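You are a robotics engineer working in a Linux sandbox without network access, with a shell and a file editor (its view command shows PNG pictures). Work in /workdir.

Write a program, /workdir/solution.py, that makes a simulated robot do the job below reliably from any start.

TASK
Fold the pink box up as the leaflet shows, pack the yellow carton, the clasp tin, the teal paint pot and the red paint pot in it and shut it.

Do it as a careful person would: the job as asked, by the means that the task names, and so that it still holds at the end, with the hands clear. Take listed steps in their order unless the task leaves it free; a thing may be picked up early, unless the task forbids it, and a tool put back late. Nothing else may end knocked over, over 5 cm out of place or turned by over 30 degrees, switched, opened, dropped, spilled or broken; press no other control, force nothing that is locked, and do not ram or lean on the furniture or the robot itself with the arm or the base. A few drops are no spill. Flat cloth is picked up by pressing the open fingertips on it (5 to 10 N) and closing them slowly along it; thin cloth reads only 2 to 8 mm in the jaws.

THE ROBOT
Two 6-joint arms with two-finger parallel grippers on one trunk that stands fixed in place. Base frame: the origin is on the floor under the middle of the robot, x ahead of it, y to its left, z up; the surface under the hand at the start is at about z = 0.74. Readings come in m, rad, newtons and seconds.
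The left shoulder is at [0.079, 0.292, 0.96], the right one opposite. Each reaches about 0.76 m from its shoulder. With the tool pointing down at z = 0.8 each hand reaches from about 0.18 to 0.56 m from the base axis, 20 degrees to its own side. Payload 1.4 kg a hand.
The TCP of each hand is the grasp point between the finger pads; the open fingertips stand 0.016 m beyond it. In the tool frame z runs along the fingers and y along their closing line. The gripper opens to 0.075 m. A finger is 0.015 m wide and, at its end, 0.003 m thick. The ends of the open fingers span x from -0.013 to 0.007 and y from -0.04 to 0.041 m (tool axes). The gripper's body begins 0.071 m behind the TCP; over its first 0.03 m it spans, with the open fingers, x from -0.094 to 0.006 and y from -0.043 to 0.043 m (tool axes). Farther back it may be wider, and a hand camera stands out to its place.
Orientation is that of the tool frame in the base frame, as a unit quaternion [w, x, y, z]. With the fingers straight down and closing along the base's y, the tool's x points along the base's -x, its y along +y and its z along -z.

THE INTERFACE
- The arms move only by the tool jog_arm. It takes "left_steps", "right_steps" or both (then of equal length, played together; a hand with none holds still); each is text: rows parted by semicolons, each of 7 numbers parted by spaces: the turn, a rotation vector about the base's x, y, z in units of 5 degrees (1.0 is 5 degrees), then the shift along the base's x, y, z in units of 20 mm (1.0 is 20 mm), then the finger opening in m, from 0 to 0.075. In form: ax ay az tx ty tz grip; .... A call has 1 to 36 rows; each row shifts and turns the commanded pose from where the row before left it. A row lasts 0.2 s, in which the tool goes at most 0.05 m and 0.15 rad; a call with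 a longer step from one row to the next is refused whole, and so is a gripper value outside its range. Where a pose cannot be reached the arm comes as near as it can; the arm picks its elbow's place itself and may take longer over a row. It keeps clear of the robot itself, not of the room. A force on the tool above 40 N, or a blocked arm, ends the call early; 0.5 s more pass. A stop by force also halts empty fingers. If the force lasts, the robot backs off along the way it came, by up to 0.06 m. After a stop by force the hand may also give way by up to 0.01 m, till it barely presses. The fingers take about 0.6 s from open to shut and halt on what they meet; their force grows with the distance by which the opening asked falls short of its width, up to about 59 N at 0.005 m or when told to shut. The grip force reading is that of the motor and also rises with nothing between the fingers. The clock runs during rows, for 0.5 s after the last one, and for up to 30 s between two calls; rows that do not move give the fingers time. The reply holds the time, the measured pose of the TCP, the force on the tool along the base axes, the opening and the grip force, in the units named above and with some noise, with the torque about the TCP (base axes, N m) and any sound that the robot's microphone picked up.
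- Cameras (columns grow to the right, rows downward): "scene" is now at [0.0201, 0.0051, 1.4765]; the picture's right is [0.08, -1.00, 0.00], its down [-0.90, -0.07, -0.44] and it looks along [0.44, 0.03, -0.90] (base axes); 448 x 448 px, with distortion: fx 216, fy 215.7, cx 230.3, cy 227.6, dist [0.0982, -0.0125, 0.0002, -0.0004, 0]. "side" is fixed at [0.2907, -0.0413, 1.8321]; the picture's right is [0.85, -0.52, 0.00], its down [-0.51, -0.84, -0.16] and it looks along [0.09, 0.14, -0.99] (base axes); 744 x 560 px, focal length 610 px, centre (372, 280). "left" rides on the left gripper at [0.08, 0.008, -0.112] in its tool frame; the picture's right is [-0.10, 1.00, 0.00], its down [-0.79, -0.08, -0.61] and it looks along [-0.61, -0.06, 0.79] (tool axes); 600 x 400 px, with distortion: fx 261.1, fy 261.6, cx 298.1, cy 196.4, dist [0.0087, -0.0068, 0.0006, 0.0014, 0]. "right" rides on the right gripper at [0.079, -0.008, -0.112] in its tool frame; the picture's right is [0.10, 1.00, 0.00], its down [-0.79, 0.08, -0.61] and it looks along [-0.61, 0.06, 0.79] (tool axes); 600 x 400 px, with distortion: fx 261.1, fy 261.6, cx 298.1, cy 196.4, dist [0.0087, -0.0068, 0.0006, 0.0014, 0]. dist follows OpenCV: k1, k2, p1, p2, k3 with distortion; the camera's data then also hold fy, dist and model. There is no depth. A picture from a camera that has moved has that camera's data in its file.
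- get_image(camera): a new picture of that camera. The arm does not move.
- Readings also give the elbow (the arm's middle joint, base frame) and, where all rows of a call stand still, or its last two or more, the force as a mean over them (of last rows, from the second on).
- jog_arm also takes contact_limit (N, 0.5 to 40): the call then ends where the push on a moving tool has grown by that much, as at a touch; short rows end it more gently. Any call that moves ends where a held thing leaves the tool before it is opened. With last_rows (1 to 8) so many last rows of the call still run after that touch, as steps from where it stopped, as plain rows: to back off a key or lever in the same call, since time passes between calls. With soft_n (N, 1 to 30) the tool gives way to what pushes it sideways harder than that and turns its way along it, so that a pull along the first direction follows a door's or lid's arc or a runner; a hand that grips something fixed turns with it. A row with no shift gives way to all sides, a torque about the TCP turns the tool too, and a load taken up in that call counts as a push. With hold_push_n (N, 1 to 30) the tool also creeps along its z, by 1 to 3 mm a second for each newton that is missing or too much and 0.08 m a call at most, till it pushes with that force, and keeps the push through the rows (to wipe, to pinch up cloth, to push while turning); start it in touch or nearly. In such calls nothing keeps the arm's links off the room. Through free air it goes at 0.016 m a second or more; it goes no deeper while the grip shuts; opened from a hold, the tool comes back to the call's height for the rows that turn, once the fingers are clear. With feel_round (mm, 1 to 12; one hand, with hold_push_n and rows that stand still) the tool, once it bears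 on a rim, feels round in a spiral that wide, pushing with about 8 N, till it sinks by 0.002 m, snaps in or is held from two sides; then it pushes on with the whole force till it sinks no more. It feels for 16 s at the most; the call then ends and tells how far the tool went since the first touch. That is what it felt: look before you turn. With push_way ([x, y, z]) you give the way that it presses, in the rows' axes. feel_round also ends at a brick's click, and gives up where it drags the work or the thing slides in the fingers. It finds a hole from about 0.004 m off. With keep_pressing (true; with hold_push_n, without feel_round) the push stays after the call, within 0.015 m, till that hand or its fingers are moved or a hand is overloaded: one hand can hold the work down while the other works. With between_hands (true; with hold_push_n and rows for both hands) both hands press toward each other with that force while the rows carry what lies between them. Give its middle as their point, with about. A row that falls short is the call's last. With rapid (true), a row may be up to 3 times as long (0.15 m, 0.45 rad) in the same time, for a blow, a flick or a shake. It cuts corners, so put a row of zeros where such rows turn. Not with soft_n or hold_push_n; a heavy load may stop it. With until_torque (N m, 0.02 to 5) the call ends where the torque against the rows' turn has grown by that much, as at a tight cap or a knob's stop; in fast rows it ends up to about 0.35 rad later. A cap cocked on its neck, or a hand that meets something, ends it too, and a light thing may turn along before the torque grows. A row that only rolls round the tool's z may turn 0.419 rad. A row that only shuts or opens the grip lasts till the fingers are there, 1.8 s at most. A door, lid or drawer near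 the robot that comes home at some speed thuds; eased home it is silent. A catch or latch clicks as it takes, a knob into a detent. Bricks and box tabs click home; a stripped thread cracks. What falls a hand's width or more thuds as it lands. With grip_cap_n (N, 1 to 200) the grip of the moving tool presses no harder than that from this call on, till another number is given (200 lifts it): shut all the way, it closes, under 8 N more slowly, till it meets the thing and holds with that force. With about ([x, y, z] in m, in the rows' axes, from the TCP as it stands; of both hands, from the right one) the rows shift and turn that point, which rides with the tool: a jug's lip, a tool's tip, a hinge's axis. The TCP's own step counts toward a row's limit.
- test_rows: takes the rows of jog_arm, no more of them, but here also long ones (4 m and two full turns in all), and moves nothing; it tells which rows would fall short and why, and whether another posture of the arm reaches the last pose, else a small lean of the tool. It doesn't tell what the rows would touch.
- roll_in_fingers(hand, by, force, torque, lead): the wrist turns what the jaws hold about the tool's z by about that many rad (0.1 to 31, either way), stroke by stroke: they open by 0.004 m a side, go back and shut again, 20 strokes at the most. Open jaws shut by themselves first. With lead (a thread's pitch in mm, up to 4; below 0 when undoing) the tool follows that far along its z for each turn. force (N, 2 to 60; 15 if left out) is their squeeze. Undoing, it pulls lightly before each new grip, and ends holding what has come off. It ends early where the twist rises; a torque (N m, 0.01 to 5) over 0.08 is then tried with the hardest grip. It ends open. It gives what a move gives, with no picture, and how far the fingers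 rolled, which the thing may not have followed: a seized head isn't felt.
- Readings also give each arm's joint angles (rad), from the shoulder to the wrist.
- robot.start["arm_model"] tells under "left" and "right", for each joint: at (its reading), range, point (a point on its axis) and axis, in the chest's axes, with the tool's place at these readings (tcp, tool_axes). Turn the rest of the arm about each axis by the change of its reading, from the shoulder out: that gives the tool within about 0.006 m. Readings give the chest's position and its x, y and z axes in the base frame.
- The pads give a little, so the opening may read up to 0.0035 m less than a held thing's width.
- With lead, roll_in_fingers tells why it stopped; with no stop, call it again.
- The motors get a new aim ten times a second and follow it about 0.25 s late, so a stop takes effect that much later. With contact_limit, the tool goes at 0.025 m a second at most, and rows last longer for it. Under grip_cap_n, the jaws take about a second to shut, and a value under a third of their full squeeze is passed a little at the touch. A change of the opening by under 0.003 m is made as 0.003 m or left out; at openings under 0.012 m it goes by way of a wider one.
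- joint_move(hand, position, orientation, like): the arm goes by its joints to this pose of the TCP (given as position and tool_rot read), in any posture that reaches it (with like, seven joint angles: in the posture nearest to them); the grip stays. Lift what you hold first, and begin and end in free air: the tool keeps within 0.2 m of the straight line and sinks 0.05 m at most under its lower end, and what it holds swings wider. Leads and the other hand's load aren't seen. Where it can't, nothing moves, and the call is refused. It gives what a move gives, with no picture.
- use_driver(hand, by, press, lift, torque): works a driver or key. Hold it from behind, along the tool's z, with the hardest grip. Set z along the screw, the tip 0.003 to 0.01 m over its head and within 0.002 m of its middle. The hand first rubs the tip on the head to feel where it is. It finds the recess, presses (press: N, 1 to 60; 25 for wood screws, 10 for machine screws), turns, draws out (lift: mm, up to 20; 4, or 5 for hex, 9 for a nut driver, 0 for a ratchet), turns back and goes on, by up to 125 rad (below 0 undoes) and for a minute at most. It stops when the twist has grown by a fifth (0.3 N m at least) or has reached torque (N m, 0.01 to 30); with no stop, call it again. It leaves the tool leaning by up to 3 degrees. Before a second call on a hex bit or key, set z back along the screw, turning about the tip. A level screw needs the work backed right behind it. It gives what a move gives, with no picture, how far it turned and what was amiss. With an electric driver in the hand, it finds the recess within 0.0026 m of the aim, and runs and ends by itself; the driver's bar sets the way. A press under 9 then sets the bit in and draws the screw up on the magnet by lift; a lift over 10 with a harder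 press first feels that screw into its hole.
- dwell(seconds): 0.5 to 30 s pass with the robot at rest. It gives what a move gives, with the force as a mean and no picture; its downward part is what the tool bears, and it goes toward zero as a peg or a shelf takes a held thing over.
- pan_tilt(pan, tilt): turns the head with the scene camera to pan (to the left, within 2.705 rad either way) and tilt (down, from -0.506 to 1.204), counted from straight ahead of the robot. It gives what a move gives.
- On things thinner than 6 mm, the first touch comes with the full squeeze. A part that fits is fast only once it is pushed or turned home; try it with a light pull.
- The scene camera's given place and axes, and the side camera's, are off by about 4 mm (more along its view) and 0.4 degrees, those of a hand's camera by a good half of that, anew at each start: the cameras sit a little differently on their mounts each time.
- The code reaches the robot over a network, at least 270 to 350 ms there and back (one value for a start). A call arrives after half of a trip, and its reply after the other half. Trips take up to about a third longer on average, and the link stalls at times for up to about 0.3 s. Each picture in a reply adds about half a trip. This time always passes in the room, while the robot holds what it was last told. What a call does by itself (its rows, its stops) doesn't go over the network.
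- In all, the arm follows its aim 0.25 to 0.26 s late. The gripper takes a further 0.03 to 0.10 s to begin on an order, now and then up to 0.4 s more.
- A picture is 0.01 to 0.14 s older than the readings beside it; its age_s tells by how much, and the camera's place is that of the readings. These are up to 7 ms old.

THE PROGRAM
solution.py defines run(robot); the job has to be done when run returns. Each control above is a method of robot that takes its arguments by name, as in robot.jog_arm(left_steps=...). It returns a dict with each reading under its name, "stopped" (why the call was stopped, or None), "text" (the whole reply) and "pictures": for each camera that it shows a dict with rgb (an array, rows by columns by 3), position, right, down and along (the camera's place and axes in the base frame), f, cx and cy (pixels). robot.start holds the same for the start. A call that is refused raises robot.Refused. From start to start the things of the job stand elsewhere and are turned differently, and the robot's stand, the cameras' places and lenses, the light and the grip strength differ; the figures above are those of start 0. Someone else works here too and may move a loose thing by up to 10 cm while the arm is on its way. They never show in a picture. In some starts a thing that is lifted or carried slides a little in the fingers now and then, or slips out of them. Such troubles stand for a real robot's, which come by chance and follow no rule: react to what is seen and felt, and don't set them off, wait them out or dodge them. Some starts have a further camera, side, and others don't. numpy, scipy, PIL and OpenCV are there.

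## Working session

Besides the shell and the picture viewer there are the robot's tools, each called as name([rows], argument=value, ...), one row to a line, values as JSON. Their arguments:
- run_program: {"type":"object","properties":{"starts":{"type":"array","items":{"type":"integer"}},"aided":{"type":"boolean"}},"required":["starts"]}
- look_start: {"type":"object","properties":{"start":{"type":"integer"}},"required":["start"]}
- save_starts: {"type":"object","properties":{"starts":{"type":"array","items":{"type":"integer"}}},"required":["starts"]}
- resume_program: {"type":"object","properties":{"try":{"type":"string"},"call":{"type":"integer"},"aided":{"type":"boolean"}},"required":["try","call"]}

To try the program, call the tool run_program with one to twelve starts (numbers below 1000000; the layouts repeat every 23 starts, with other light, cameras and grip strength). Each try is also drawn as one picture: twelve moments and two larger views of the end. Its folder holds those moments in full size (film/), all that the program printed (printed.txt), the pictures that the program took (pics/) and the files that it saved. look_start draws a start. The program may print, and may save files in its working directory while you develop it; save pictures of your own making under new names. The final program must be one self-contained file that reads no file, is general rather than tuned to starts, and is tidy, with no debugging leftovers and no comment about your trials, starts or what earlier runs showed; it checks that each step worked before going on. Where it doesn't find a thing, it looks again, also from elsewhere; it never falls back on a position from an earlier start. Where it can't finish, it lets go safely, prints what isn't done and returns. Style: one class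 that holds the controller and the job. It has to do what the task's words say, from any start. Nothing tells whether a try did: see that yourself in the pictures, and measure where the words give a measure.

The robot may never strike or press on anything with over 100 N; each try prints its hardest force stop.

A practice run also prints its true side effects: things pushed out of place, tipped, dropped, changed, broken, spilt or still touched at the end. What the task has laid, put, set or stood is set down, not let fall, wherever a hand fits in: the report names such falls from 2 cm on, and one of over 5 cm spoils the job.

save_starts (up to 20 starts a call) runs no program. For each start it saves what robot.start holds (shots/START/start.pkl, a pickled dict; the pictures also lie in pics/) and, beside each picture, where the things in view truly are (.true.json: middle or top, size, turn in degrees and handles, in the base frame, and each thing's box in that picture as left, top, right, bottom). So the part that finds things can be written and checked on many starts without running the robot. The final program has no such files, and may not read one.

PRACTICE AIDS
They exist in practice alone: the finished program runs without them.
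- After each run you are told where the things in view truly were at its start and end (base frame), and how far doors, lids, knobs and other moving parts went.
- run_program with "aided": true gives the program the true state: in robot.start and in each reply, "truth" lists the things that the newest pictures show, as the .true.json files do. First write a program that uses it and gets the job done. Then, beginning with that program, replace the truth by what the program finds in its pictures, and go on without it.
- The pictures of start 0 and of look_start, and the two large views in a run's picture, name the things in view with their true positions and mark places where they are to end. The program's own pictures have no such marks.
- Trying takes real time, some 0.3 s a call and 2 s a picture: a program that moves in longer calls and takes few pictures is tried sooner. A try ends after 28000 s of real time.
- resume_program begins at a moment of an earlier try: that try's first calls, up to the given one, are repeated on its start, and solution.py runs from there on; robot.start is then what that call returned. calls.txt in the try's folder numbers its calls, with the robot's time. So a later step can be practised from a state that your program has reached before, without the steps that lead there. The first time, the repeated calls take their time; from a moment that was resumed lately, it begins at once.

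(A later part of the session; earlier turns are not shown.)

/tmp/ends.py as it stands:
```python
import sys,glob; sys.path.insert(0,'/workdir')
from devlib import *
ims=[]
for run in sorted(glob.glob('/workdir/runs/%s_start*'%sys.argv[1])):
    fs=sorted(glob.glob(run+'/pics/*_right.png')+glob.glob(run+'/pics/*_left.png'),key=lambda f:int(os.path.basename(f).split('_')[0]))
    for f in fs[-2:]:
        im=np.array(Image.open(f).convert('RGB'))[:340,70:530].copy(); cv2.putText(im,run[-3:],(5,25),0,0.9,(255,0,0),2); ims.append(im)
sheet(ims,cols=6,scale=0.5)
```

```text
truly, at the start (base frame, m): pink box middle [0.336, -0.003, 0.741], turned -89.0 degrees; yellow carton middle [0.476, -0.227, 0.753], turned 140.0 degrees; pink box inside top [0.338, -0.003, 0.743], turned -89.0 degrees; clasp tin middle [0.259, -0.213, 0.751], turned -5.0 degrees; teal paint pot middle [0.408, 0.18, 0.756], turned -179.0 degrees; red paint pot middle [0.369, 0.237, 0.756], turned -120.0 degrees; pink box right side middle [0.338, -0.112, 0.741], turned to 0.0 degrees (shut 90.0, open 0.0); pink box right front ear middle [0.241, -0.113, 0.741], turned to -0.0 degrees (shut 90.0, open 0.0); pink box right back ear middle [0.432, -0.11, 0.741], turned to 0.0 degrees (shut 90.0, open 0.0); pink box front wall middle [0.242, -0.004, 0.741], turned to -0.0 degrees (shut 90.0, open 0.0); pink box wall top middle [0.216, -0.005, 0.741], turned to -0.0 degrees (shut 90.0, open 0.0); pink box inner wall middle [0.191, -0.005, 0.741], turned to 0.0 degrees (shut 90.0, open 0.0); pink box back wall middle [0.431, -0.001, 0.741], turned to -0.0 degrees (shut 90.0, open 0.0); pink box left side middle [0.335, 0.106, 0.741], turned to 0.0 degrees (shut 90.0, open 0.0); pink box left front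 ear middle [0.238, 0.105, 0.741], turned to -0.0 degrees (shut 90.0, open 0.0); pink box right lid wing middle [0.524, -0.099, 0.741], turned to 0.0 degrees (shut 90.0, open 0.0)
truly, at the end (base frame, m): pink box middle [0.398, 0.023, 0.741], turned 180.0 degrees; yellow carton middle [0.371, 0.003, 0.756], turned 180.0 degrees; pink box inside top [0.398, 0.022, 0.743], turned 180.0 degrees; clasp tin middle [0.44, 0.003, 0.754], turned -51.0 degrees; teal paint pot middle [0.43, 0.051, 0.759], turned 105.0 degrees; red paint pot middle [0.367, 0.052, 0.759], turned 165.0 degrees; green clay dish middle [0.24, 0.376, 0.751], turned -90.0 degrees; stepped side panel middle [0.45, 0.382, 0.854], turned -90.0 degrees; price tag middle [0.325, 0.42, 0.765], turned -90.0 degrees; card holder middle [0.325, 0.42, 0.747], turned -90.0 degrees; pink box right front ear middle [0.34, 0.092, 0.764], turned to 89.6 degrees (shut 90.0, open 0.0); pink clay dish middle [0.24, 0.464, 0.751], turned -90.0 degrees; stepped side panel middle [0.45, 0.458, 0.854], turned -90.0 degrees; pink box wall top middle [0.399, 0.092, 0.787], turned to 82.7 degrees (shut 90.0, open 0.0); pink box front wall middle [0.399, 0.095, 0.764], turned to 89.4 degrees (shut 90.0, open 0.0); pink box inner wall middle [0.399, 0.088, 0.765], turned to 96.3 degrees (shut 90.0, open 0.0)
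truly, parts that move: pink box right side turns from 90 (shut) to 0 (open) degrees: 0 at the start, 0 to 148.6 on the way, 89.6 at the end; pink box right front ear turns from 90 (shut) to 0 (open) degrees: -0 at the start, -33.3 to 148.1 on the way, 89.6 at the end; pink box right back ear turns from 90 (shut) to 0 (open) degrees: 0 at the start, -33.3 to 165 on the way, 89.7 at the end; pink box front wall turns from 90 (shut) to 0 (open) degrees: -0 at the start, -0 to 90.7 on the way, 89.4 at the end; pink box wall top turns from 90 (shut) to 0 (open) degrees: -0 at the start, -0 to 98 on the way, 82.7 at the end; pink box inner wall turns from 90 (shut) to 0 (open) degrees: 0 at the start, 0 to 107.5 on the way, 96.3 at the end; pink box back wall turns from 90 (shut) to 0 (open) degrees: -0 at the start, -0.8 to 90.6 on the way, 87.4 at the end; pink box left side turns from 90 (shut) to 0 (open) degrees: 0 at the start, -0.1 to 143.3 on the way, 90.1 at the end
The box is folded, packed and shut.

start 199: the program ran to its end; ended at 931 s after 461 calls; force stops 0; side effects: none; picture: runs/105_start199/film.png
truly, at the start (base frame, m): pink box middle [0.356, 0.11, 0.741], turned -94.0 degrees; yellow carton middle [0.363, -0.108, 0.753], turned -73.0 degrees; pink box inside top [0.358, 0.11, 0.743], turned -94.0 degrees; clasp tin middle [0.483, -0.098, 0.751], turned 139.0 degrees; teal paint pot middle [0.345, 0.351, 0.756], turned -112.0 degrees; red paint pot middle [0.409, 0.407, 0.756], turned -28.0 degrees; pink box left side middle [0.363, 0.219, 0.741], turned to 0.0 degrees (shut 90.0, open 0.0); pink box left front ear middle [0.266, 0.225, 0.741], turned to -0.0 degrees (shut 90.0, open 0.0); folded t-shirt middle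 [0.4, -0.463, 0.771], turned -89.0 degrees; pink box front wall middle [0.262, 0.116, 0.741], turned to -0.0 degrees (shut 90.0, open 0.0); folded t-shirt middle [0.391, -0.46, 0.75], turned -91.0 degrees; pink box left back ear middle [0.456, 0.213, 0.741], turned to 0.0 degrees (shut 90.0, open 0.0); pink box wall top middle [0.236, 0.118, 0.741], turned to -0.0 degrees (shut 90.0, open 0.0); pink box inner wall middle [0.211, 0.119, 0.741], turned to -0.0 degrees (shut 90.0, open 0.0); pink box back wall middle [0.45, 0.104, 0.741], turned to -0.0 degrees (shut 90.0, open 0.0); pink box left lid wing middle [0.548, 0.197, 0.741], turned to 0.0 degrees (shut 90.0, open 0.0)
truly, at the end (base frame, m): pink box middle [0.4, 0.112, 0.741], turned 180.0 degrees; yellow carton middle [0.377, 0.095, 0.756], turned 178.0 degrees; pink box inside top [0.4, 0.111, 0.743], turned 180.0 degrees; clasp tin middle [0.447, 0.093, 0.754], turned 108.0 degrees; red paint pot middle [0.372, 0.146, 0.759], turned -133.0 degrees; pink box right front ear middle [0.342, 0.181, 0.764], turned to 89.6 degrees (shut 90.0, open 0.0); pink box wall top middle [0.401, 0.181, 0.787], turned to 81.8 degrees (shut 90.0, open 0.0); pink box right side middle [0.313, 0.113, 0.764], turned to 89.4 degrees (shut 90.0, open 0.0); pink box front wall middle [0.401, 0.184, 0.764], turned to 89.4 degrees (shut 90.0, open 0.0); pink box right lid wing middle [0.321, 0.109, 0.768], turned to 99.6 degrees (shut 90.0, open 0.0); pink box inner wall middle [0.401, 0.177, 0.765], turned to 97.2 degrees (shut 90.0, open 0.0); pink box lid flap middle [0.401, 0.173, 0.764], turned to 86.6 degrees (shut 90.0, open 0.0); pink box lid middle [0.4, 0.106, 0.784], turned to 93.3 degrees (shut 90.0, open 0.0);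 folded t-shirt middle [0.4, -0.463, 0.771], turned -89.0 degrees; pink box left front ear middle [0.459, 0.181, 0.764], turned to 89.6 degrees (shut 90.0, open 0.0); folded t-shirt middle [0.391, -0.46, 0.75], turned -91.0 degrees
truly, parts that move: pink box left side turns from 90 (shut) to 0 (open) degrees: 0 at the start, 0 to 148.9 on the way, 89.7 at the end; pink box left front ear turns from 90 (shut) to 0 (open) degrees: -0 at the start, -35.1 to 150.8 on the way, 89.6 at the end; pink box front wall turns from 90 (shut) to 0 (open) degrees: -0 at the start, -0 to 90.7 on the way, 89.4 at the end; pink box left back ear turns from 90 (shut) to 0 (open) degrees: 0 at the start, -35.1 to 164 on the way, 89.5 at the end; pink box wall top turns from 90 (shut) to 0 (open) degrees: -0 at the start, -0 to 98.2 on the way, 81.8 at the end; pink box inner wall turns from 90 (shut) to 0 (open) degrees: -0 at the start, -0 to 109 on the way, 97.2 at the end; pink box back wall turns from 90 (shut) to 0 (open) degrees: -0 at the start, -0 to 90.6 on the way, 88.6 at the end; pink box left lid wing turns from 90 (shut) to 0 (open) degrees: 0 at the start, -0.1 to 172 on the way, 99 at the end
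The box is folded, packed and shut.

start 200: the program ran to its end; ended at 1038 s after 535 calls; force stops 0; side effects: none; picture: runs/105_start200/film.png
truly, at the start (base frame, m): pink box middle [0.513, 0.008, 0.741], turned 89.0 degrees; yellow carton middle [0.27, -0.183, 0.753], turned -33.0 degrees; pink box inside top [0.511, 0.008, 0.743], turned 89.0 degrees; clasp tin middle [0.379, -0.196, 0.751], turned -104.0 degrees; teal paint pot middle [0.504, 0.249, 0.756], turned -113.0 degrees; red paint pot middle [0.344, 0.213, 0.756], turned 101.0 degrees; stepped side panel middle [0.45, 0.508, 0.854], turned -90.0 degrees; price tag middle [0.325, 0.47, 0.765], turned -90.0 degrees; stepped side panel middle [0.45, 0.432, 0.854], turned -90.0 degrees; card holder middle [0.325, 0.47, 0.747], turned -90.0 degrees; blue bear key ring middle [0.29, 0.637, 0.773], turned -90.0 degrees; pink clay dish middle [0.24, 0.514, 0.751], turned -90.0 degrees; green clay dish middle [0.24, 0.426, 0.751], turned -90.0 degrees; pink box left lid wing middle [0.326, -0.089, 0.742], turned to 0.0 degrees (shut 90.0, open 0.0); panel holder middle [0.45, 0.47, 0.752], turned -90.0 degrees; pink box left back ear middle [0.418, -0.1, 0.742], turned to 0.0 degrees (shut 90.0, open 0.0)
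truly, at the end (base frame, m): pink box middle [0.401, 0.064, 0.741], turned -179.0 degrees; yellow carton middle [0.375, 0.045, 0.756], turned 1.0 degrees; pink box inside top [0.401, 0.062, 0.743], turned -179.0 degrees; clasp tin middle [0.446, 0.044, 0.754], turned -134.0 degrees; teal paint pot middle [0.434, 0.094, 0.759], turned 154.0 degrees; red paint pot middle [0.371, 0.093, 0.759], turned 28.0 degrees; green clay dish middle [0.24, 0.426, 0.751], turned -90.0 degrees; pink box right front ear middle [0.341, 0.131, 0.764], turned to 89.6 degrees (shut 90.0, open 0.0); stepped side panel middle [0.45, 0.432, 0.854], turned -90.0 degrees; pink box wall top middle [0.4, 0.132, 0.787], turned to 80.3 degrees (shut 90.0, open 0.0); price tag middle [0.325, 0.47, 0.765], turned -90.0 degrees; pink box front wall middle [0.4, 0.135, 0.764], turned to 89.4 degrees (shut 90.0, open 0.0); pink box inner wall middle [0.4, 0.128, 0.765], turned to 98.6 degrees (shut 90.0, open 0.0); pink box lid flap middle [0.4, 0.125, 0.763], turned to 88.0 degrees (shut 90.0, open 0.0); card holder middle [0.325, 0.47, 0.747], turned -90.0 degrees; pink box right side middle [0.314, 0.062, 0.764], turned to 89.3 degrees (shut 90.0, open 0.0)
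truly, parts that move: pink box left lid wing turns from 90 (shut) to 0 (open) degrees: 0 at the start, -0.1 to 172 on the way, 99.5 at the end; pink box left back ear turns from 90 (shut) to 0 (open) degrees: 0 at the start, -20.6 to 163.6 on the way, 89.6 at the end; pink box right lid wing turns from 90 (shut) to 0 (open) degrees: 0 at the start, -0.1 to 172 on the way, 99.6 at the end; pink box right back ear turns from 90 (shut) to 0 (open) degrees: 0 at the start, -45.8 to 161.6 on the way, 89.5 at the end; pink box back wall turns from 90 (shut) to 0 (open) degrees: 0 at the start, -0.2 to 90.6 on the way, 89.9 at the end; pink box lid turns from 90 (shut) to 0 (open) degrees: -0 at the start, -0.9 to 92.2 on the way, 92.2 at the end; pink box right side turns from 90 (shut) to 0 (open) degrees: -0 at the start, -0.1 to 152 on the way, 89.3 at the end; pink box lid flap turns from 90 (shut) to 0 (open) degrees: 0 at the start, 0 to 114.8 on the way, 88 at the end
The box is folded, packed and shut.
```

```bash
cd /workdir && python /tmp/ends.py 105; for r in 194 196; do echo == $r; cat runs/105_start$r/printed.txt; grep -n -i "stop\|thud\|click\|left the" runs/105_start$r/calls.txt | cut -c1-200 | head -20; done; sed -n 1,5p runs/105_start196/calls.txt | cut -c1-200
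```

```text
== 194
The box is folded, packed and shut.
== 196
The box is folded, packed and shut.
1 2.1 s jog_arm
2 4.6 s jog_arm
3 6.0 s pan_tilt
4 6.2 s get_image
5 8.8 s jog_arm
```

View /workdir/v/m.png

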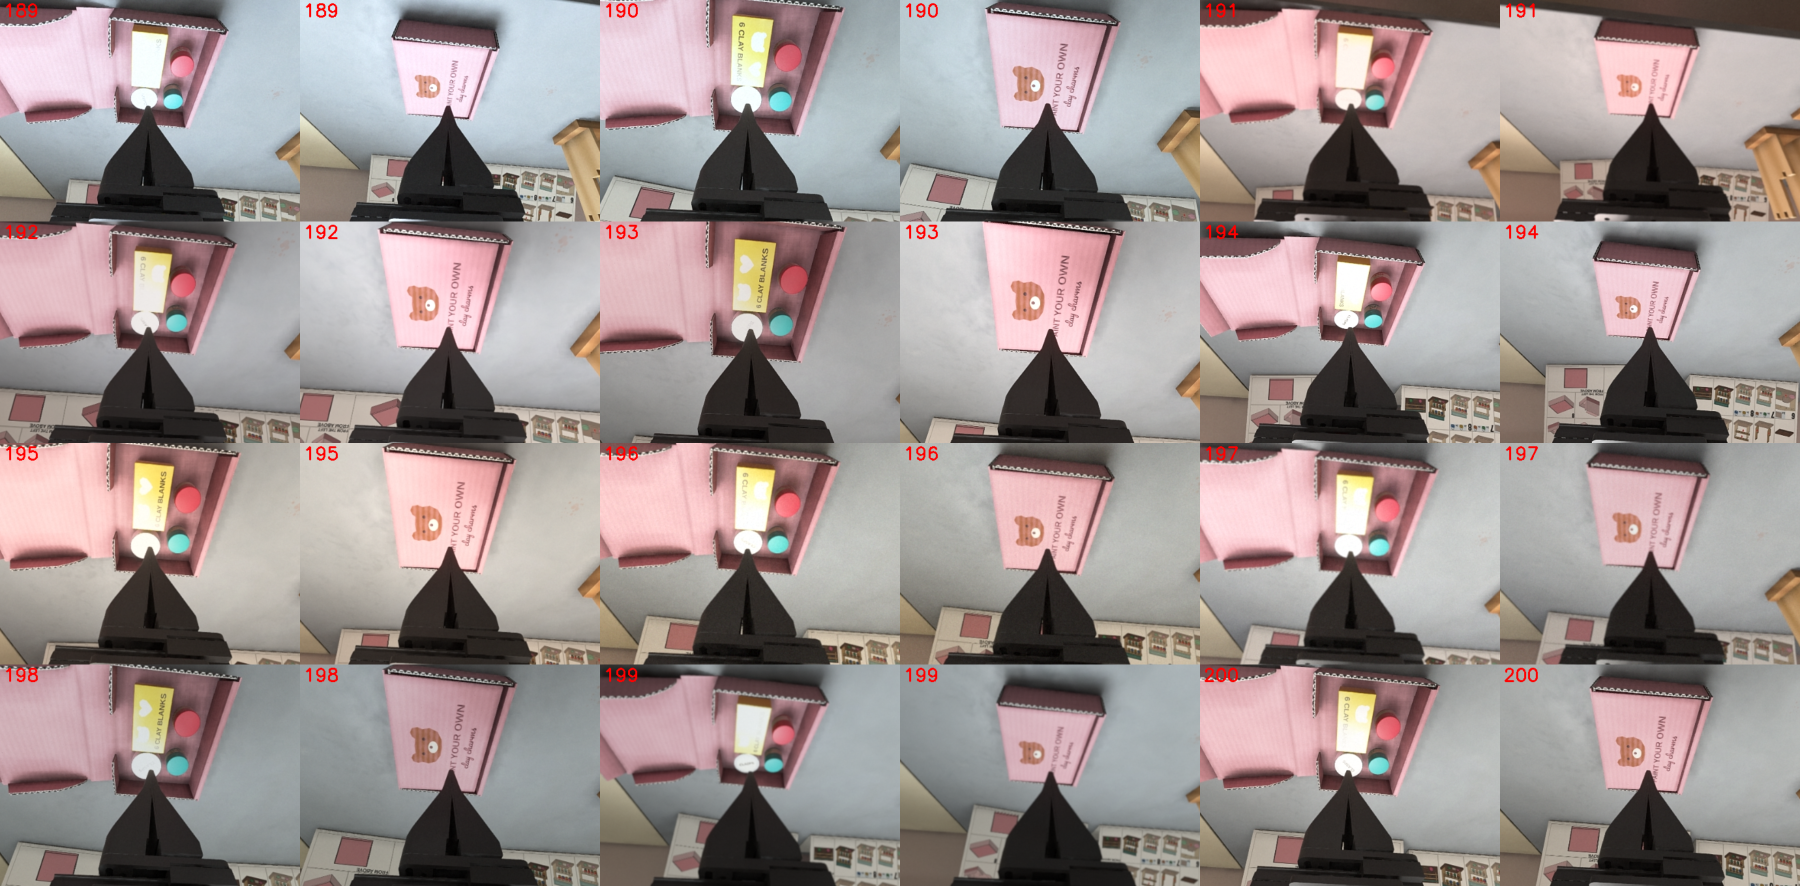

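```bash
cd /workdir && cat src/30_fold.py
```

```text
    # ------------------------------------------------------------------ working on the card

    def press(self, spots, force, others=None):
        """Sets each hand's shut fingertips on its point, with its tool axes, and bears down.

        Hands in `others` go to their aims meanwhile.
        """
        goals = {hand: self.tip_at(point + 10 * EZ, axes) for hand, (point, axes) in spots.items()}
        self.travel({**goals, **(others or {})})
        self.settle(*goals, *(others or {}), within=1.5)
        self.move({hand: [self.tip_at(point, axes), self.tip_at(point, axes), self.tip_at(point, axes, force=-force * EZ)]
                   for hand, (point, axes) in spots.items()}, speed=40)

    def let_go(self, *hands, rise=60.0):
        self.move({hand: [self.shifted(hand, 0 * EZ), self.shifted(hand, 8 * EZ), self.shifted(hand, rise * EZ)]
                   for hand in hands})

    def release(self, hand, grip):
        """Opens the fingers and rises from what they held."""
        self.go(hand, self.shifted(hand, 0 * EZ))
        self.go(hand, self.shifted(hand, 0 * EZ, grip=grip), grip_cap_n=200)
        self.go(hand, self.shifted(hand, 70 * EZ))

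    def pitch_for(self, point):
        """How far forward a hand has to point to work at a place."""
        return float(np.clip((point[0] - 440) / 4, 0, 35))

    @staticmethod
    def pivot(place):
        """The middle of the flat blank."""
        return flat(place) + about(EZ, place[2]) @ EY * PIVOT

    def on_stroke(self, start, end, part):
        """The blank's place part of the way from one place to another."""
        yaw = start[2] + part * wrap(end[2] - start[2])
        return flat((1 - part) * self.pivot(start) + part * self.pivot(end) - self.pivot((0, 0, yaw)), yaw)

    def next_stroke(self, place):
        """Where one stroke takes the blank: first to its station, and only there round."""
        goal = self.stations()[0]
        swing = wrap(goal[2] - place[2])
        most = 15 if np.linalg.norm(self.pivot(goal) - self.pivot(place)) > 30 else 48
        yaw = place[2] + np.clip(swing, -most, most)
        return flat(self.pivot(goal) - self.pivot((0, 0, yaw)), yaw)

    def slide(self, goal):
        """One stroke that draws the flat blank to a place, with a fingertip of each hand on it.

        The fingertips stand as far apart as they can, or they would slip instead of turning it,
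        and they are steep enough for their pads to bear on the card.
        """
        parts = np.linspace(0, 1, 11)
        places = [self.on_stroke(self.place, goal, part) for part in parts]
        tracks = [np.array([flat(place, CARD) + about(EZ, place[2]) @ flat(hold) for place in places]) for hold in HOLDS]

        def stance(hand, track):
            return self.stance(hand, EY, 12 * SIDE[hand], min(33, 10 + self.pitch_for(track.max(0))))

        def usable(hand, track):
            aims = [self.tip_at(point, stance(hand, track)) for point in track[::5]]
            return track[:, 0].min() > 325 and all(
                self.slack(hand, aim) > 0.15 and self.clearance(hand, aim) > 4 for aim in aims)

        def drawing(hand, track):
            heading = unit(np.gradient(track, axis=0))
            return [self.tip_at(point, stance(hand, track), force=12 * (0.55 * way - EZ))
                    for point, way in zip(track, heading)]

        pairs = itertools.product(*([track for track in tracks if usable(hand, track)] for hand in SIDE))
        pairs = [pair for pair in pairs if (pair[0] - pair[1])[:, 1].min() > 100]
        if not pairs:
            raise Stuck("the hands cannot reach the blank")
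        pair = dict(zip(SIDE, max(pairs, key=lambda pair: (
            min(np.linalg.norm(pair[0][0] - pair[1][0]), 300) - np.max(pair, initial=500) / 3))))
        self.press({hand: (track[0], stance(hand, track)) for hand, track in pair.items()}, 12)
        self.move({hand: drawing(hand, track) for hand, track in pair.items()}, speed=60)
        self.place = places[sum(np.linalg.norm(track - self.tip(hand), axis=1) for hand, track in pair.items()).argmin()]
        self.let_go(*SIDE)

    def lay_blank(self):
        """Brings the flat blank to its station, with the lid away from the robot."""
        for _ in range(10):
            off = self.place - self.stations()[0]
            if -6 < off[0] < 18 and abs(off[1]) < 16 and abs(wrap(off[2])) < 6:
                return
            self.slide(self.next_stroke(self.place))
            self.look(0, 20)
        raise Stuck("the blank could not be laid straight")

    def crease(self, name):
        """Middle of the crease of a panel whose parent lies flat, and the way out from it."""
        panel = PANELS[name]
        return self.spot(*panel.crease, CARD / 2), self.way(*panel.out)

    def on_arc(self, name, radius, angle):
        """The point of a panel's underside at a distance from its crease, and the way it folds there."""
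        middle, out = self.crease(name)
        cos, sin = polar(angle)
        normal = EZ * cos - out * sin
        return middle + radius * (out * cos + EZ * sin) - CARD / 2 * normal, normal

    def start_side(self, hand, raised):
        """Starts a side's crease: one hand holds the side down, the other lifts the card by its far edge.

        An edge that lies flat is held by friction alone, so it is first lifted just a little. After
        that it stays off the table (it is `raised`), and the finger gets under it.
        """
        middle, out = self.crease(hand + " side")
        lifter, span = OTHER[hand], 218.5

        def lifting(angle, back=0.0, push=0.0, down=0.0, tilt=4.0):
            cos, sin = polar(angle)
            along = EZ * sin - out * cos
            return self.tip_at(middle + (span + back) * along - 0.5 * EZ, self.stance(lifter, -out, tilt),
                               75, -out, -push * along - down * EZ)

        def carrying(angle):
            under = np.interp(angle, (5, 45), (0, 14)) + np.interp(angle, (0, 10), (2, 11 if raised else 4))
            return lifting(angle, -under, np.interp(angle, (5, 25), (5, 2)), tilt=np.interp(angle, (0, 15), (12, 30)))

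        ready = lifting(0, 6)._replace(tcp=lifting(0, 6).tcp + 8 * EZ)
        self.press({hand: (middle + 13 * out + CARD / 2 * EZ, self.stance(hand, out, 15))}, 28, {lifter: ready})
        for _ in range(0 if raised else 4):
            self.go(lifter, lifting(0, 6), lifting(0, 6, 0, 8), lifting(0, 2, 4, 8), lifting(0, 0, 8, 8),
                    lifting(0, 0, 11.5, 8), lifting(0, 0, 10.5, 4),
                    *(lifting(angle, 0, 10.5) for angle in (0.5, 1, 3, 7, 12, 17, 22)), speed=28)
            held = np.linalg.norm(self.tip(lifter, -out) - middle) > span - 15
            self.go(lifter, *(lifting(angle, 0, 7) for angle in (16, 10, 6, 3) if held),
                    lifting(3 if held else 20, 12), ready, speed=100)
            if held:
                break
        self.go(lifter, lifting(0, 6, tilt=10), lifting(0, 6, 0, 5, 10), lifting(0, 2, 4, 5, 10), lifting(0, 0, 7, 4, 10),
                *map(carrying, (1, 3, 6, 10, 15)), speed=50)
        self.go(lifter, *map(carrying, np.linspace(20, 50, 7)), speed=80)
        self.go(lifter, *map(carrying, np.linspace(45, 14, 6)), speed=150)
        self.move({hand: [self.shifted(hand, 0 * EZ), self.shifted(hand, 30 * EZ)],
                   lifter: [*(lifting(angle, -5, 1, tilt=30) for angle in (10, 6, 3)), lifting(2, 14, tilt=30)]}, speed=100)

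    def hold_floor(self, hand, force):
        """Holds the box down by its floor, off its middle on the hand's own side."""
        side = SIDE[hand]
        self.press({hand: (self.spot(-32 * side, 0, CARD), self.stance(hand, self.way(-side, 0), 18))}, force)

    def raise_side(self, hand):
        """Folds a started side well past upright with a finger from underneath, so that it springs back to it."""
        name = hand + " side"
        (middle, out), rest = self.crease(name), self.folds[name]
        goal = 151 if rest < 60 else 158

        def pushing(radius, angle, push=0.0):
            point, normal = self.on_arc(name, radius, angle)
            return self.tip_at(flat(point, max(point[2], 3)), self.stance(hand, out, 42), 30, out, push * normal)

        self.park(hand)
        self.hold_floor(OTHER[hand], 20)
        if rest < 30:
            start = pushing(55.5, 0)
            self.travel({hand: start._replace(tcp=start.tcp + 5 * EZ)})
            self.settle(hand, within=1.5)
            self.go(hand, start, pushing(36.5, 0)._replace(force=-2 * out - EZ), speed=30)
            self.go(hand, *(pushing(35.5, angle, 3.2) for angle in range(10, 71, 10)), speed=40)
            self.go(hand, pushing(37.5, 45), pushing(43.5, 20), pushing(49.5, 10), speed=60)
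            rest = 30
        else:
            self.travel({hand: pushing(55.5, max(rest - 50, 10))})
        angles = np.arange(goal, rest - 5, -12)[::-1]
        self.go(hand, pushing(31, max(rest - 40, 10)),
                *(pushing(33, angle, np.interp(angle, (90, 140), (4.5, 8))) for angle in angles), speed=40)
        for _ in range(3):
            offset = self.tip(hand, out) - middle
            if np.degrees(np.arctan2(offset[2], offset @ out)) < goal - 5:
                self.settle(hand, rounds=1)
        self.go(hand, *(pushing(35, angle) for angle in np.arange(goal - 15, 69, -15)), speed=60)
        self.let_go(*SIDE)
        self.folds[name] = 81

    def fold_sides(self):
        """The right side is not held later on; if it leaned out far, its ear would jam the front wall."""
        sides = [hand + " side" for hand in SIDE]
        for _ in range(4):
            for hand in SIDE:
                if self.folds[hand + " side"] < 8:
                    self.start_side(hand, raised=self.folds[OTHER[hand] + " side"] >= 8)
                    self.folds[hand + " side"] = 15
            self.let_go(*SIDE)
            self.look(0, 0, *sides)
            if min(self.folds[name] for name in sides) >= 8:
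                break
        else:
            raise Stuck("the side walls could not be lifted off the table")
        self.repeat("the side walls", {hand + " side": (72, partial(self.raise_side, hand)) for hand in SIDE})
        if self.folds["right side"] < 78:
            self.raise_side("right")
            self.look(0, 0, *sides)

    def repeat(self, what, steps, v=0.0, also=()):
        """Does the step for each panel, and again for those that are then seen short of their least angle.

        The folds named in `also` are measured with them.
        """
        for _ in range(4):
            short = [name for name, (least, _) in steps.items() if self.folds[name] < least]
            if not short:
                return
            before = dict(self.folds)
            for name in short:
                if not self.tried(steps[name][1]):
                    break
            self.look(0, v, *also, *steps, guesses=({}, before))
        if any(self.folds[name] < least for name, (least, _) in steps.items()):
            raise Stuck(f"{what} would not stay folded")

    def fold_ear(self, hand, end):
        """Sweeps an ear round with one finger and pinches it against its side wall.

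        The ear may be bent outwards, so the finger comes down beside the wall and runs along it to the ear.
        It pushes low and far out on the ear, or the side wall would lean in and jam it.
        """
        side, holder = SIDE[hand], OTHER[hand]
        inward = self.way(side, 0)

        def finger(a, b, tilt, pitch, roll, grip, push=(0, 0), z=24):
            axes = about(EZ, side * roll) @ self.stance(hand, -inward, tilt, pitch)
            point = self.spot(side * (a - 86.5), (68.2 + b) * (1 if end == "back" else -1), z)
            return self.tip_at(point, axes, grip, inward, self.way(side * push[0], push[1]))

        if end == "front":
            sweep = [finger(-28, 52, 25, 0, 0, 0), finger(-8, 52, 25, 0, 10, 0), finger(16, 48, 25, 0, 40, 0, (1, 0)),
                     finger(36, 34, 20, 3, 45, 20, (0.5, 1)), finger(44, 14, 5, 10, 15, 64, (0, 1.5), 26),
                     finger(36, -6, 0, 10, 0, 58, (-0.5, 1.5), 26), finger(26, -14, 0, 10, 0, 36, (-1, 1))]
            pinch = finger(17, -16, 0, 10, 0, 21)
        else:
            sweep = [finger(-28, 42, 30, 0, 0, 0), finger(-6, 42, 30, 0, 0, 0), finger(16, 40, 30, 0, 0, 0, (1, 0)),
                     finger(32, 26, 25, 0, 0, 20, (0.5, -1)), finger(37, 4, 8, 0, 0, 60, (0, -1.5)),
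                     finger(32, -16, 0, 0, 0, 54, (-0.5, -1.5)), finger(26, -25, 0, 0, 0, 36, (-1, -1))]
            pinch = finger(9.5, -27, 0, 0, 0, 13.5)
        if self.folds[hand + " side"] < 58:
            self.raise_side(hand)
            self.look(0, 0, hand + " side")
        if not self.aim[holder].force.any():
            self.park(hand)
            self.hold_floor(holder, 15)
        self.travel({hand: finger(-32, -10, 27, 0, 0, 0)}, over=85)
        self.go(hand, finger(-32, 32, 27, 0, 0, 0), sweep[0], speed=60)
        self.settle(hand, within=1.5)
        for aim in sweep[1:]:
            self.go(hand, aim, speed=60)
        self.go(hand, pinch, pinch, pinch, speed=30)
        back = [aim._replace(force=np.zeros(3)) for aim in sweep[:3:-1]]
        self.go(hand, *back, back[-1]._replace(tcp=back[-1].tcp + 45 * EZ), speed=80)
        self.folds[f"{hand} {end} ear"] = 80 if end == "front" else 88

    def fold_ears(self):
        """A back ear that stands out over the back wall's crease would jam that wall, so these go further."""
        steps = {f"{hand} {end} ear": (least, partial(self.fold_ear, hand, end))
                 for hand in ("right", "left") for end, least in (("front", 66), ("back", 78))}
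        self.repeat("the ears", steps, -15, also=("left side", "right side"))

    def grasp_side(self, hand, pitch=0.0):
        """Takes the side wall on the hand's own side between the fingers."""
        side = SIDE[hand]
        self.park(OTHER[hand])
        for _ in range(3):
            aim = self.tip_at(self.spot(-86.5 * side, 20, 14), self.stance(hand, self.way(side, 0), 0, pitch), 44)
            self.travel({hand: aim})
            self.settle(hand, within=1.5)
            self.go(hand, aim._replace(grip=0), grip_cap_n=30)
            if np.linalg.norm(self.true_pose(hand)[0] - aim.tcp) < 8:
                return
            self.release(hand, 44)
            self.look(0, 0)
        raise Stuck("the side wall could not be taken")

    def carry(self, hand, goal):
        """Draws the box that the hand holds over the table to another place."""
        aim, change = self.shifted(hand, 0 * EZ), goal - self.place
        change[2] = wrap(change[2])
        aims = []
        for part in np.linspace(0.1, 1, 10):
            swing = about(EZ, part * change[2])
            aims.append(aim._replace(tcp=flat(self.place + part * change) + swing @ (aim.tcp - flat(self.place)),
                                     axes=swing @ aim.axes))
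        self.go(hand, *aims, speed=80)
        self.settle(hand, within=1.5)
        self.place = self.place + change

    def at_front(self, hand, v, z, tilt, grip=0.0, force=(0, 0), lean=15.0):
        """The aim of the hand that works the front wall, by its finger on the lid's side; it leans away from the other."""
        back = self.way(0, 1)
        upright = np.column_stack([self.way(-SIDE[hand], 0), SIDE[hand] * back, -EZ])
        axes = about(self.way(1, 0), tilt) @ about(back, -lean * SIDE[hand]) @ upright
        point = self.spot(-SIDE[hand] * np.interp(v, (-150, -60), (22, 46)), v, z)
        return self.tip_at(point, axes, grip, back, self.way(0, *force))

    def roll_front(self, hand):
        """Raises the front wall and rolls the inner wall over the ears.

        The other hand holds a side wall. It lifts the box first, so that a finger gets under the edge.
        A finger that has lost the edge runs ahead of its aim.
        """
        holder = OTHER[hand]
        hold, finger = self.shifted(holder, 0 * EZ), partial(self.at_front, hand)

        def raising(angle, push=2.5):
            cos, sin = polar(angle)
            radius = np.interp(angle, (5, 25, 80), (92, 84, 79))
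            return finger(-74 - radius * cos, 1 + radius * sin, np.interp(angle, (5, 40), (30, 38)),
                          np.interp(angle, (40, 80), (0, 34)), (push, 1.5 * cos))

        for push in 3, 4, 5:
            self.travel({hand: finger(-179, 12, 30)})
            self.settle(hand, within=1.5)
            self.go(holder, hold._replace(tcp=hold.tcp + 62 * EZ), speed=60)
            self.go(hand, finger(-176, 6, 30), finger(-163, 6, 30, 0, (push, 0)), speed=30)
            self.move({hand: [raising(angle, push) for angle in np.linspace(6, 22, 9)],
                       holder: [hold._replace(tcp=hold.tcp + rise * EZ) for rise in np.linspace(54, 0, 8)]
                       + [hold._replace(force=-15 * EZ)]}, speed=60)
            self.go(hand, raising(35), speed=60)
            if (self.true_pose(hand)[0] - self.aim[hand].tcp) @ self.way(0, 1, 1) < 8:
                break
        else:
            raise Stuck("the front wall could not be lifted")
        for angle in 50, 65, 80, 92:
            self.go(hand, raising(angle), speed=60)
        self.folds.update(SPRUNG)
        for step in [(-54, 81, 38, 38, (4, -2)), (-38, 70, 38, 44, (4, -4)), (-32, 52, 33, 50, (4, -6)),
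                     (-35, 32, 20, 41, (4, -9)), (-42, 16, 6, 30, (4, -10)), (-43, 6, 0, 28, (3, -6)),
                     (-43, 6, 0, 28, (3, 0))]:
            if not self.go(hand, finger(*step), speed=50):
                raise Stuck("the inner wall is jammed")

    def roll_front_again(self, hand):
        """Takes a front wall that has sprung open between the jaws, sets it upright and bends its inner wall down."""
        holder, finger = OTHER[hand], partial(self.at_front, hand)
        self.travel({hand: finger(-80, 102, 38, 75)}, over=125)
        self.settle(hand, within=1.5)
        self.go(holder, self.shifted(holder, 0 * EZ, force=-15 * EZ))
        self.folds.update(SPRUNG)
        for step in [(-42, 58, 38, 75), (-28, 70, 38, 73, (4, 0)), (-15, 78, 36, 72, (7, 0)), (-20, 56, 18, 56, (7, -1)),
                     (-28, 36, 6, 46, (6, -4)), (-37, 20, 3, 36, (5, -6)), (-43, 8, 0, 29, (4, -5)),
                     (-43, 8, 0, 29, (3, 0))]:
            if not self.go(hand, finger(*step), speed=50):
                raise Stuck("the inner wall is jammed")

    def latch(self, hand):
        """Pinches the inner wall home; the other hand bears on its top edge, and the tabs snap in as the pinch eases."""
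        finger, presser = partial(self.at_front, hand, lean=28), OTHER[hand]
        axes = self.stance(presser, self.way(SIDE[hand], 0), 14, 12)
        self.go(hand, finger(-50, 10, 0, 20, (2, 0)), finger(-57, 11, 0, 16), speed=40, grip_cap_n=200)
        self.go(hand, finger(-61, 11, 0), grip_cap_n=45)
        self.release(presser, 44)
        with suppress(Stuck):
            for v, force in (-61, 20), (-56, 24), (-66, 24):
                if self.clicks >= 2:
                    break
                self.press({presser: (self.spot(68 * SIDE[hand], v, 48), axes)}, force)
                self.go(hand, finger(-59, 11, 0, 14), grip_cap_n=200)
                self.go(hand, finger(-61, 11, 0), grip_cap_n=20)
                self.let_go(presser, rise=45)
        self.go(hand, finger(-36, 12, 0, 75), grip_cap_n=200)
        self.go(hand, finger(-36, 66, 0, 75))
        self.let_go(*SIDE)

    def fold_front(self):
        """Makes the double front wall. It may stand by friction alone, so its two tabs have to be heard to snap in.

        The side that is not held is set upright first, or its ear would stand in the way.
        """
        rolled = self.folds["wall top"] > 0
        if rolled:
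            self.look(0, -40, "front wall", guesses=(SPRUNG, TRAY))
            self.folds.update(TRAY if self.folds["front wall"] > 80 else {})
        self.grasp_side("right")
        self.release("right", 44)
        self.shift_box(1)
        self.folds["left side"] = 90
        self.glance("right", 20, -40)
        (self.roll_front_again if rolled else self.roll_front)("right")
        self.latch("right")
        if self.clicks < 2:
            raise Stuck("the tabs of the inner wall did not snap in")
        self.folds.update(TRAY)

    def shift_box(self, station, pitch=0.0):
        """Takes the tray by a side wall to one of its stations."""
        self.grasp_side("left", pitch)
        self.carry("left", self.stations()[station])

    def set_box(self, station, pitch, v):
        """Leaves the tray at a station and looks at it from over a point of its middle line."""
        self.shift_box(station, pitch)
        self.release("left", 44)
        self.look(0, v, "back wall")

    def tip_tray(self):
        """Tips the tray over its back edge, so that the table starts the back wall's crease."""
        self.shift_box(1, 20)
        hold, edge = self.shifted("left", 0 * EZ), self.spot(0, 71.5)

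        def tipped(by):
            swing = about(self.way(1, 0), -by)
            return hold._replace(tcp=edge + swing @ (hold.tcp - edge), axes=swing @ hold.axes, force=-by / 12 * EZ)

        self.go("left", hold, grip_cap_n=200)
        self.go("left", *map(tipped, np.linspace(0, 48, 7)), tipped(48), speed=40)
        self.go("left", *map(tipped, np.linspace(48, 0, 7)), speed=60)
        self.release("left", 44)
        self.folds["back wall"] = 14

    def on_panel(self, name, u, v, folds):
        """A point in the middle of a panel's card and its inward normal, when the box is folded this far."""
        axes, shift = (part[list(PANELS).index(name)] for part in self.frames(self.place, {**self.folds, **folds}))
        return shift + axes @ (u, v, 0), axes[:, 2]

    def fold_lid_part(self, hand, name, goal, under, held_at):
        """Folds a wing or the flap: a finger goes under the hovering lid, which the other hand then holds down."""
        holder, (middle, out) = OTHER[hand], self.crease(name)
        axes, hover = self.stance(hand, out, 42, self.pitch_for(middle)), self.folds["back wall"]
        holding = self.stance(holder, -out, 20, 10 + self.pitch_for(middle))

        def pushing(angle, push=0.0, radius=None):
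            point, normal = self.on_arc(name, radius or np.interp(angle, (90, 135), (27, 31)), angle)
            return self.tip_at(flat(point, max(point[2], 7)), axes, np.interp(angle, (20, 70), (70, 26)), out, push * normal)

        def pressing(wall, force=0.0):
            point, normal = self.on_panel("lid", held_at, 185, {"back wall": wall, "lid": 0})
            return self.tip_at(point + CARD / 2 * normal, holding, force=-force * EZ)

        self.park(*SIDE)
        self.travel({hand: pushing(0, radius=66), holder: pressing(hover + 10)})
        self.settle(hand, holder, within=1.5)
        self.go(hand, pushing(0, radius=under), speed=80)
        self.go(holder, *map(pressing, np.linspace(hover, 0, 4)), pressing(0, 22), speed=40)
        for angle in range(15, goal + 1, 15):
            self.go(hand, pushing(angle, max(5.5, 2 + angle / 25) * (angle > self.folds[name])), speed=30)
            if angle in (45, 90, 120):
                self.settle(hand, within=4)
        if goal == 180:
            self.go(hand, *[pushing(goal, 18)] * 12)
        self.go(hand, *(pushing(angle, radius=30) for angle in np.arange(goal - 15, goal / 2 - 25, -15)), speed=60)
        self.go(holder, pressing(0), pressing(hover / 2), pressing(hover + 5), speed=80)
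        self.let_go(*SIDE)
        self.folds[name] = goal / 2

    def fold_wings(self):
        """Starts the back wall, so that the lid hovers, and folds the lid's wings upright."""
        self.repeat("the back wall", {"back wall": (8, self.tip_tray)}, 40)
        self.set_box(2, 0, 40)
        for hand, side in SIDE.items():
            name = hand + " wing"
            self.repeat("a wing", {name: (82, partial(self.fold_lid_part, hand, name, 180, 29, -12 * side))}, 110)

    def fold_flap(self):
        """Turns the box sideways and folds the lid's flap half way, where it stays springy."""
        self.set_box(3, 20, 100)
        self.repeat("the flap", {"flap": (35, partial(self.fold_lid_part, "right", "flap", 105, 25.5, 0))}, 190)

    def swing_lid(self, hand):
        """Swings the lid over while the other hand steadies the tray, till the jaws straddle its back corner."""
        holder, back = OTHER[hand], self.way(0, 1)

        def pushing(wall, lid, along, force=1.5, lean=42.0, grip=0.0):
            point, normal = self.on_panel("lid", 0, 116.6 + along, {"back wall": wall, "lid": lid})
            point = point - (CARD / 2 + 1) * normal
            axes = self.stance(hand, back, lean, 12)
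            return self.tip_at(flat(point, max(point[2], 10)), axes, grip, -back, force * normal)

        self.park(*SIDE)
        self.press({holder: (self.spot(0, -66, 48), self.stance(holder, -back, 55, 10))}, 10, {hand: pushing(0, 0, 175, 0)})
        self.go(hand, pushing(0, 0, 128, 0), pushing(22, 3, 126), pushing(36, 7, 120), pushing(55, 9, 104),
                pushing(72, 9, 92), pushing(90, 9, 88), pushing(90, 30, 88), pushing(90, 45, 85, 2, 35),
                pushing(90, 56, 78, 2, 25), pushing(90, 63, 66, 2, 18), speed=80)
        self.go(hand, pushing(90, 63, 60, 2, 18, 75), pushing(90, 64, 57, 2, 32, 75), self.straddling(hand, 25), speed=60)
        if self.error(hand) > 8.5:
            raise Stuck("the jaws did not get round the back of the box")
        self.settle(hand, within=2)
        self.go(holder, self.shifted(holder, 0 * EZ), self.shifted(holder, self.way(0, -34, 14)),
                self.shifted(holder, self.way(0, -50, 40)), speed=60)

    def straddling(self, hand, gape, push=0.0, down=3.0):
        """The aim with one finger high on the back wall and the other on the lid, which gapes by this angle."""
        back = self.way(0, 1)
        axes = self.stance(hand, back, 12 + 0.95 * gape, 12)
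        return self.tip_at(self.spot(0, 72, 32), axes, 75, back, -push * back - down * EZ)

    def tuck_flap(self, hand):
        """Bends the springy flap in behind the front wall, while the other hand backs the box and holds the lid."""
        backer, back, rest = OTHER[hand], self.way(0, 1), self.folds["flap"]
        axes = self.stance(hand, -back, 48, 10)

        def guiding(gape, angle):
            point, normal = self.on_panel("flap", 0, 272, {"back wall": 90, "lid": 90 - gape, "flap": angle})
            push = np.clip(0.17 * (angle - rest), 0, 8)
            return self.tip_at(point - (CARD / 2 - 0.27 * push) * normal, axes, 30, -back, push * normal)

        def both(*steps, speed):
            aims = [guiding(*step) for step in steps]
            self.move({hand: aims, backer: [self.straddling(backer, min(25, gape + 2), 0.6 * aim.force @ back)
                                            for (gape, _), aim in zip(steps, aims)]}, speed=speed)

        ready = guiding(33, rest)
        self.go(hand, ready._replace(tcp=ready.tcp - 35 * back), ready, speed=80)
        self.settle(hand, within=1.5)
        both((27, rest + 2), (24, 64), (23, 78), speed=40)
        both((22, 95), (21, 111), speed=40)
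        self.settle(hand, backer, within=2)
        both((17, 111), (14, 107), (11.5, 102), speed=25)
        self.settle(hand, within=2.5)
        self.move({backer: [self.straddling(backer, 8, 3, 8), self.straddling(backer, 3, 0, 8)],
                   hand: [self.shifted(hand, self.way(0, -10, 2)), self.shifted(hand, self.way(0, -35, 14))]}, speed=20)
        if self.error(backer) > 8:
            raise Stuck("something keeps the lid from coming down")
        self.press({hand: (self.spot(0, -45, 47.6), self.stance(hand, -back, 30, 10))}, 8)
        self.go(backer, self.shifted(backer, self.way(0, 8, 4)), self.shifted(backer, self.way(0, 20, 60)))
        self.let_go(hand)
        self.folds.update(SHUT)
```

```bash
cd /workdir && for r in 194 196 191; do echo == $r; ls runs/105_start$r/pics | grep png | sed 's/.png//; s/_left/L/; s/_right/R/; s/_scene/S/' | tr '\n' ' '; echo; done; cat src/10_arm.py | sed -n 95,243p
```

```text
== 194
000L 000R 000S 000_side 005S 009L 011L 014L 016L 019L 021L 024L 026L 030R 033R 035R 039R 043R 045R 048R 051R 056S 060R 064R 082R 085R 108R 119R 144R 177R 189R 204R 267R 283R 340R 354R 380R 407R 419R 438R 442S 445R 447R 449R 464R 467R 470R 482R 486L 491L 506R 509L 512L 517S 520R 525L 528L 542R 546L 549L 559S 562R 566L 568L 571L 573L 577L 581S 584R 588L 590L 592L 604R 630R 
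== 196
000L 000R 000S 000_side 005S 009L 011L 014L 016L 019L 021L 024L 026L 030R 033R 035R 038R 040R 043R 046R 048R 053S 058L 061L 078R 080R 094R 096R 117R 130R 142R 154R 178R 216R 229R 291R 304R 356R 371R 397R 426R 440R 459R 463S 467R 470R 473R 486R 489R 494R 507R 513L 516L 530R 535L 539L 553R 589R 
== 191
000L 000R 000S 000_side 005S 009L 011L 014L 016L 017L 020L 022L 025L 027L 031R 034R 037R 039R 042R 044R 047R 050R 055S 060L 063L 079L 082L 084L 101R 104R 118R 120R 143R 166R 195R 208R 264R 279R 335R 346R 374R 401R 414R 433R 437S 440R 443R 445R 456R 460R 462R 477R 483L 487L 501R 505L 509L 522R 547R 
        the robot's side or on the hand's own.
        """
        camera = np.cross(EZ, out)
        camera = camera * np.sign(camera @ (-1, 0.7 * SIDE[hand], 0))
        upright = np.column_stack([camera, np.cross(camera, EZ), -EZ])
        return about(np.cross(EZ, out), tilt) @ about(np.cross(EZ, camera), pitch) @ upright

    @staticmethod
    def tip_at(point, axes, grip=0.0, finger=None, force=(0, 0, 0)):
        """The aim that puts a fingertip at a point: the one on the side `finger`, else their middle."""
        shift = 0 if finger is None else np.sign(axes[:, 1] @ finger) * grip / 2
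        return Aim(point - axes @ (0, shift, FINGER_END), axes, grip, np.array(force, float))

    def tip(self, hand, finger=None):
        """Where that fingertip is now."""
        tcp, axes = self.true_pose(hand)
        return tcp - self.tip_at(np.zeros(3), axes, self.opening(hand), finger).tcp

    def opening(self, hand):
        return 1e3 * self.reading[hand + "_gripper_width"]

    def sync(self, hand):
        """Takes the measured pose for the commanded one."""
        self.sent[hand] = self.forward(hand, self.angles(hand))[:2]
        grip = self.aim[hand].grip if hand in self.aim else min(75.0, self.opening(hand))
        self.aim[hand] = Aim(*self.true_pose(hand), grip, np.zeros(3))
        self.lead[hand], self.heading[hand] = np.zeros(6), np.zeros(6)

    def rows(self, hand, aims, speed):
        """The jog rows along straight lines through the aims, made up for the give and friction of the joints."""
        rows, start, (tcp, axes), heading = [], self.aim[hand], self.sent[hand], self.heading[hand]
        before = self.joints(hand, start)
        for index, end in enumerate(aims):
            swing = turn_of(end.axes @ start.axes.T)
            count = max(1, int(np.ceil(max(np.linalg.norm(end.tcp - start.tcp) / (0.2 * speed),
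                                           np.linalg.norm(swing) / 0.14))))
            for part in np.arange(1, count + 1) / count:
                aim = Aim(start.tcp + part * (end.tcp - start.tcp), turn(part * swing) @ start.axes,
                          start.grip + part * (end.grip - start.grip), start.force + part * (end.force - start.force))
                q = self.joints(hand, aim)
                heading, before = np.clip(heading + (q - before) / 0.002, -1, 1), q
                load = np.r_[aim.force, np.cross(FINGER_END * aim.axes[:, 2], aim.force)] @ self.forward(hand, q)[2]
                q = q + self.lead[hand] + JOINT_FRICTION * heading + load / JOINT_STIFFNESS
                next_tcp, next_axes, _ = self.forward(hand, np.clip(q, *(JOINT_RANGE + (0.02, -0.02)).T))
                step = np.r_[np.degrees(turn_of(next_axes @ axes.T)) / 5, (next_tcp - tcp) / 20]
                split = int(max(np.linalg.norm(step[:3]) / 1.7, np.linalg.norm(step[3:]) / 2.45)) + 1
                text = " ".join(f"{x:.4f}" for x in (*step / split, aim.grip / 1e3))
                tcp, axes = next_tcp, next_axes
                rows += [Row(text, aim, (tcp, axes), heading, aims[index:])] * split
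            start = end
        return rows

    def move(self, paths, speed=200.0, laden=False, **options):
        """Takes each hand in `paths` through its aims; tells whether they got there unhindered.

        Card that springs out of the fingers ends a call, too. Unless the hand is `laden`, it goes on then.
        """
        rows = {hand: self.rows(hand, aims, speed) for hand, aims in paths.items()}
        length = max(map(len, rows.values()))
        for own in rows.values():
            own += [own[-1]._replace(text=f"0 0 0 0 0 0 {own[-1].aim.grip / 1e3:.4f}")] * (length - len(own))
        for first in range(0, length, 36):
            steps = {hand + "_steps": ";".join(row.text for row in own[first:first + 36]) for hand, own in rows.items()}
            self.reading = self.robot.jog_arm(**steps, **options)
            self.clicks += self.reading["text"].count("click")
            ended = re.search(r"(?:stopped in|out of reach.*?) row (\d+)", self.reading["text"])
            last = {hand: own[:first + (int(ended[1]) if ended else 36)][-1] for hand, own in rows.items()}
            for hand, row in last.items():
                _, self.aim[hand], self.sent[hand], self.heading[hand], _ = row
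            if self.reading["stopped"]:
                onward = "left the tool" in self.reading["text"] and not laden
                rest = {hand: [aim] for hand, aim in self.aim.items() if hand not in paths and aim.force.any()}
                rest.update({hand: row.rest for hand, row in last.items() if onward})
                for hand in SIDE:
                    self.sync(hand)
                return bool(rest) and self.move(rest, speed, **options) and onward
            if ended:
                return False
        return True

    def go(self, hand, *aims, **options):
        return self.move({hand: aims}, **options)

    def shifted(self, hand, shift, **changes):
        """The hand's present aim, shifted and without force."""
        aim = self.aim[hand]
        return aim._replace(**{"tcp": aim.tcp + shift, "force": np.zeros(3), **changes})

    def route(self, hand, goal, over):
        """Aims that lead to the goal by the joints, with the TCP at least `over` high on the way."""
        ends = [aim._replace(tcp=flat(aim.tcp, max(over, aim.tcp[2])), force=np.zeros(3))
                for aim in (self.aim[hand], goal)]
        first, last = (self.joints(hand, aim) for aim in ends)
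        count = 1 + int(max(np.linalg.norm(ends[1].tcp - ends[0].tcp) / 35,
                            np.linalg.norm(turn_of(ends[1].axes @ ends[0].axes.T)) / 0.13))
        aims = ends[:1] if ends[0].tcp[2] > self.aim[hand].tcp[2] + 1 else []
        for part in np.arange(1, count + 1) / count:
            tcp, axes = self.true_pose(hand, first + part * (last - first))
            aims.append(goal._replace(tcp=flat(tcp, max(tcp[2], over)), axes=axes, force=np.zeros(3)))
        return aims + [goal]

    def travel(self, goals, over=110.0):
        """Brings each hand in `goals` to its aim through free air."""
        for _ in range(2):
            for hand in goals:
                self.lead[hand] = np.zeros(6)
            arrived = self.move({hand: self.route(hand, goal, over) for hand, goal in goals.items()})
            astray = [hand for hand, goal in goals.items() if not arrived or self.error(hand) > 6.5
                      or np.abs(self.joints(hand, goal) - self.angles(hand)).max() > 0.025]
            for hand in astray:
                self.sync(hand)
            if not arrived:
                raise Stuck("an arm was stopped on its way")
            if not astray:
                return

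    def error(self, hand):
        return np.linalg.norm(self.true_pose(hand)[0] - self.aim[hand].tcp)

    def settle(self, *hands, within=0.8, rounds=3):
        """Makes up for what the soft joints fall short of the aim."""
        for _ in range(rounds):
            off = [hand for hand in hands if self.error(hand) > within]
            if not off:
                return
            for hand in off:
                short = np.clip(self.joints(hand, self.aim[hand]) - self.angles(hand), -0.03, 0.03)
                self.lead[hand] += 0.75 * short
                self.heading[hand] = np.clip(self.heading[hand] + np.clip(short / 0.002, -1.2, 1.2), -1, 1)
            self.move({hand: [self.aim[hand]] for hand in off})

    def parked(self, hand):
        return Aim(np.array([250.0, 280 * SIDE[hand], 280]), self.stance(hand, EY, pitch=20),
                   self.aim[hand].grip, np.zeros(3))

    def park(self, *hands):
        goals = {hand: self.parked(hand) for hand in hands
                 if np.linalg.norm(self.aim[hand].tcp - self.parked(hand).tcp) > 20}
        if goals:
            self.travel(goals, over=130)

    def swing_aside(self):
        """Both hands from their parking places to where they hide nothing from the head camera."""
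        aims = {}
        for hand, side in SIDE.items():
            swing, base = about(EZ, 45 * side), np.array([60.0, 300 * side, 0])
            aim = self.parked(hand)
            aims[hand] = aim._replace(tcp=base + swing @ (aim.tcp - base), axes=swing @ aim.axes)
        self.travel(aims)
```

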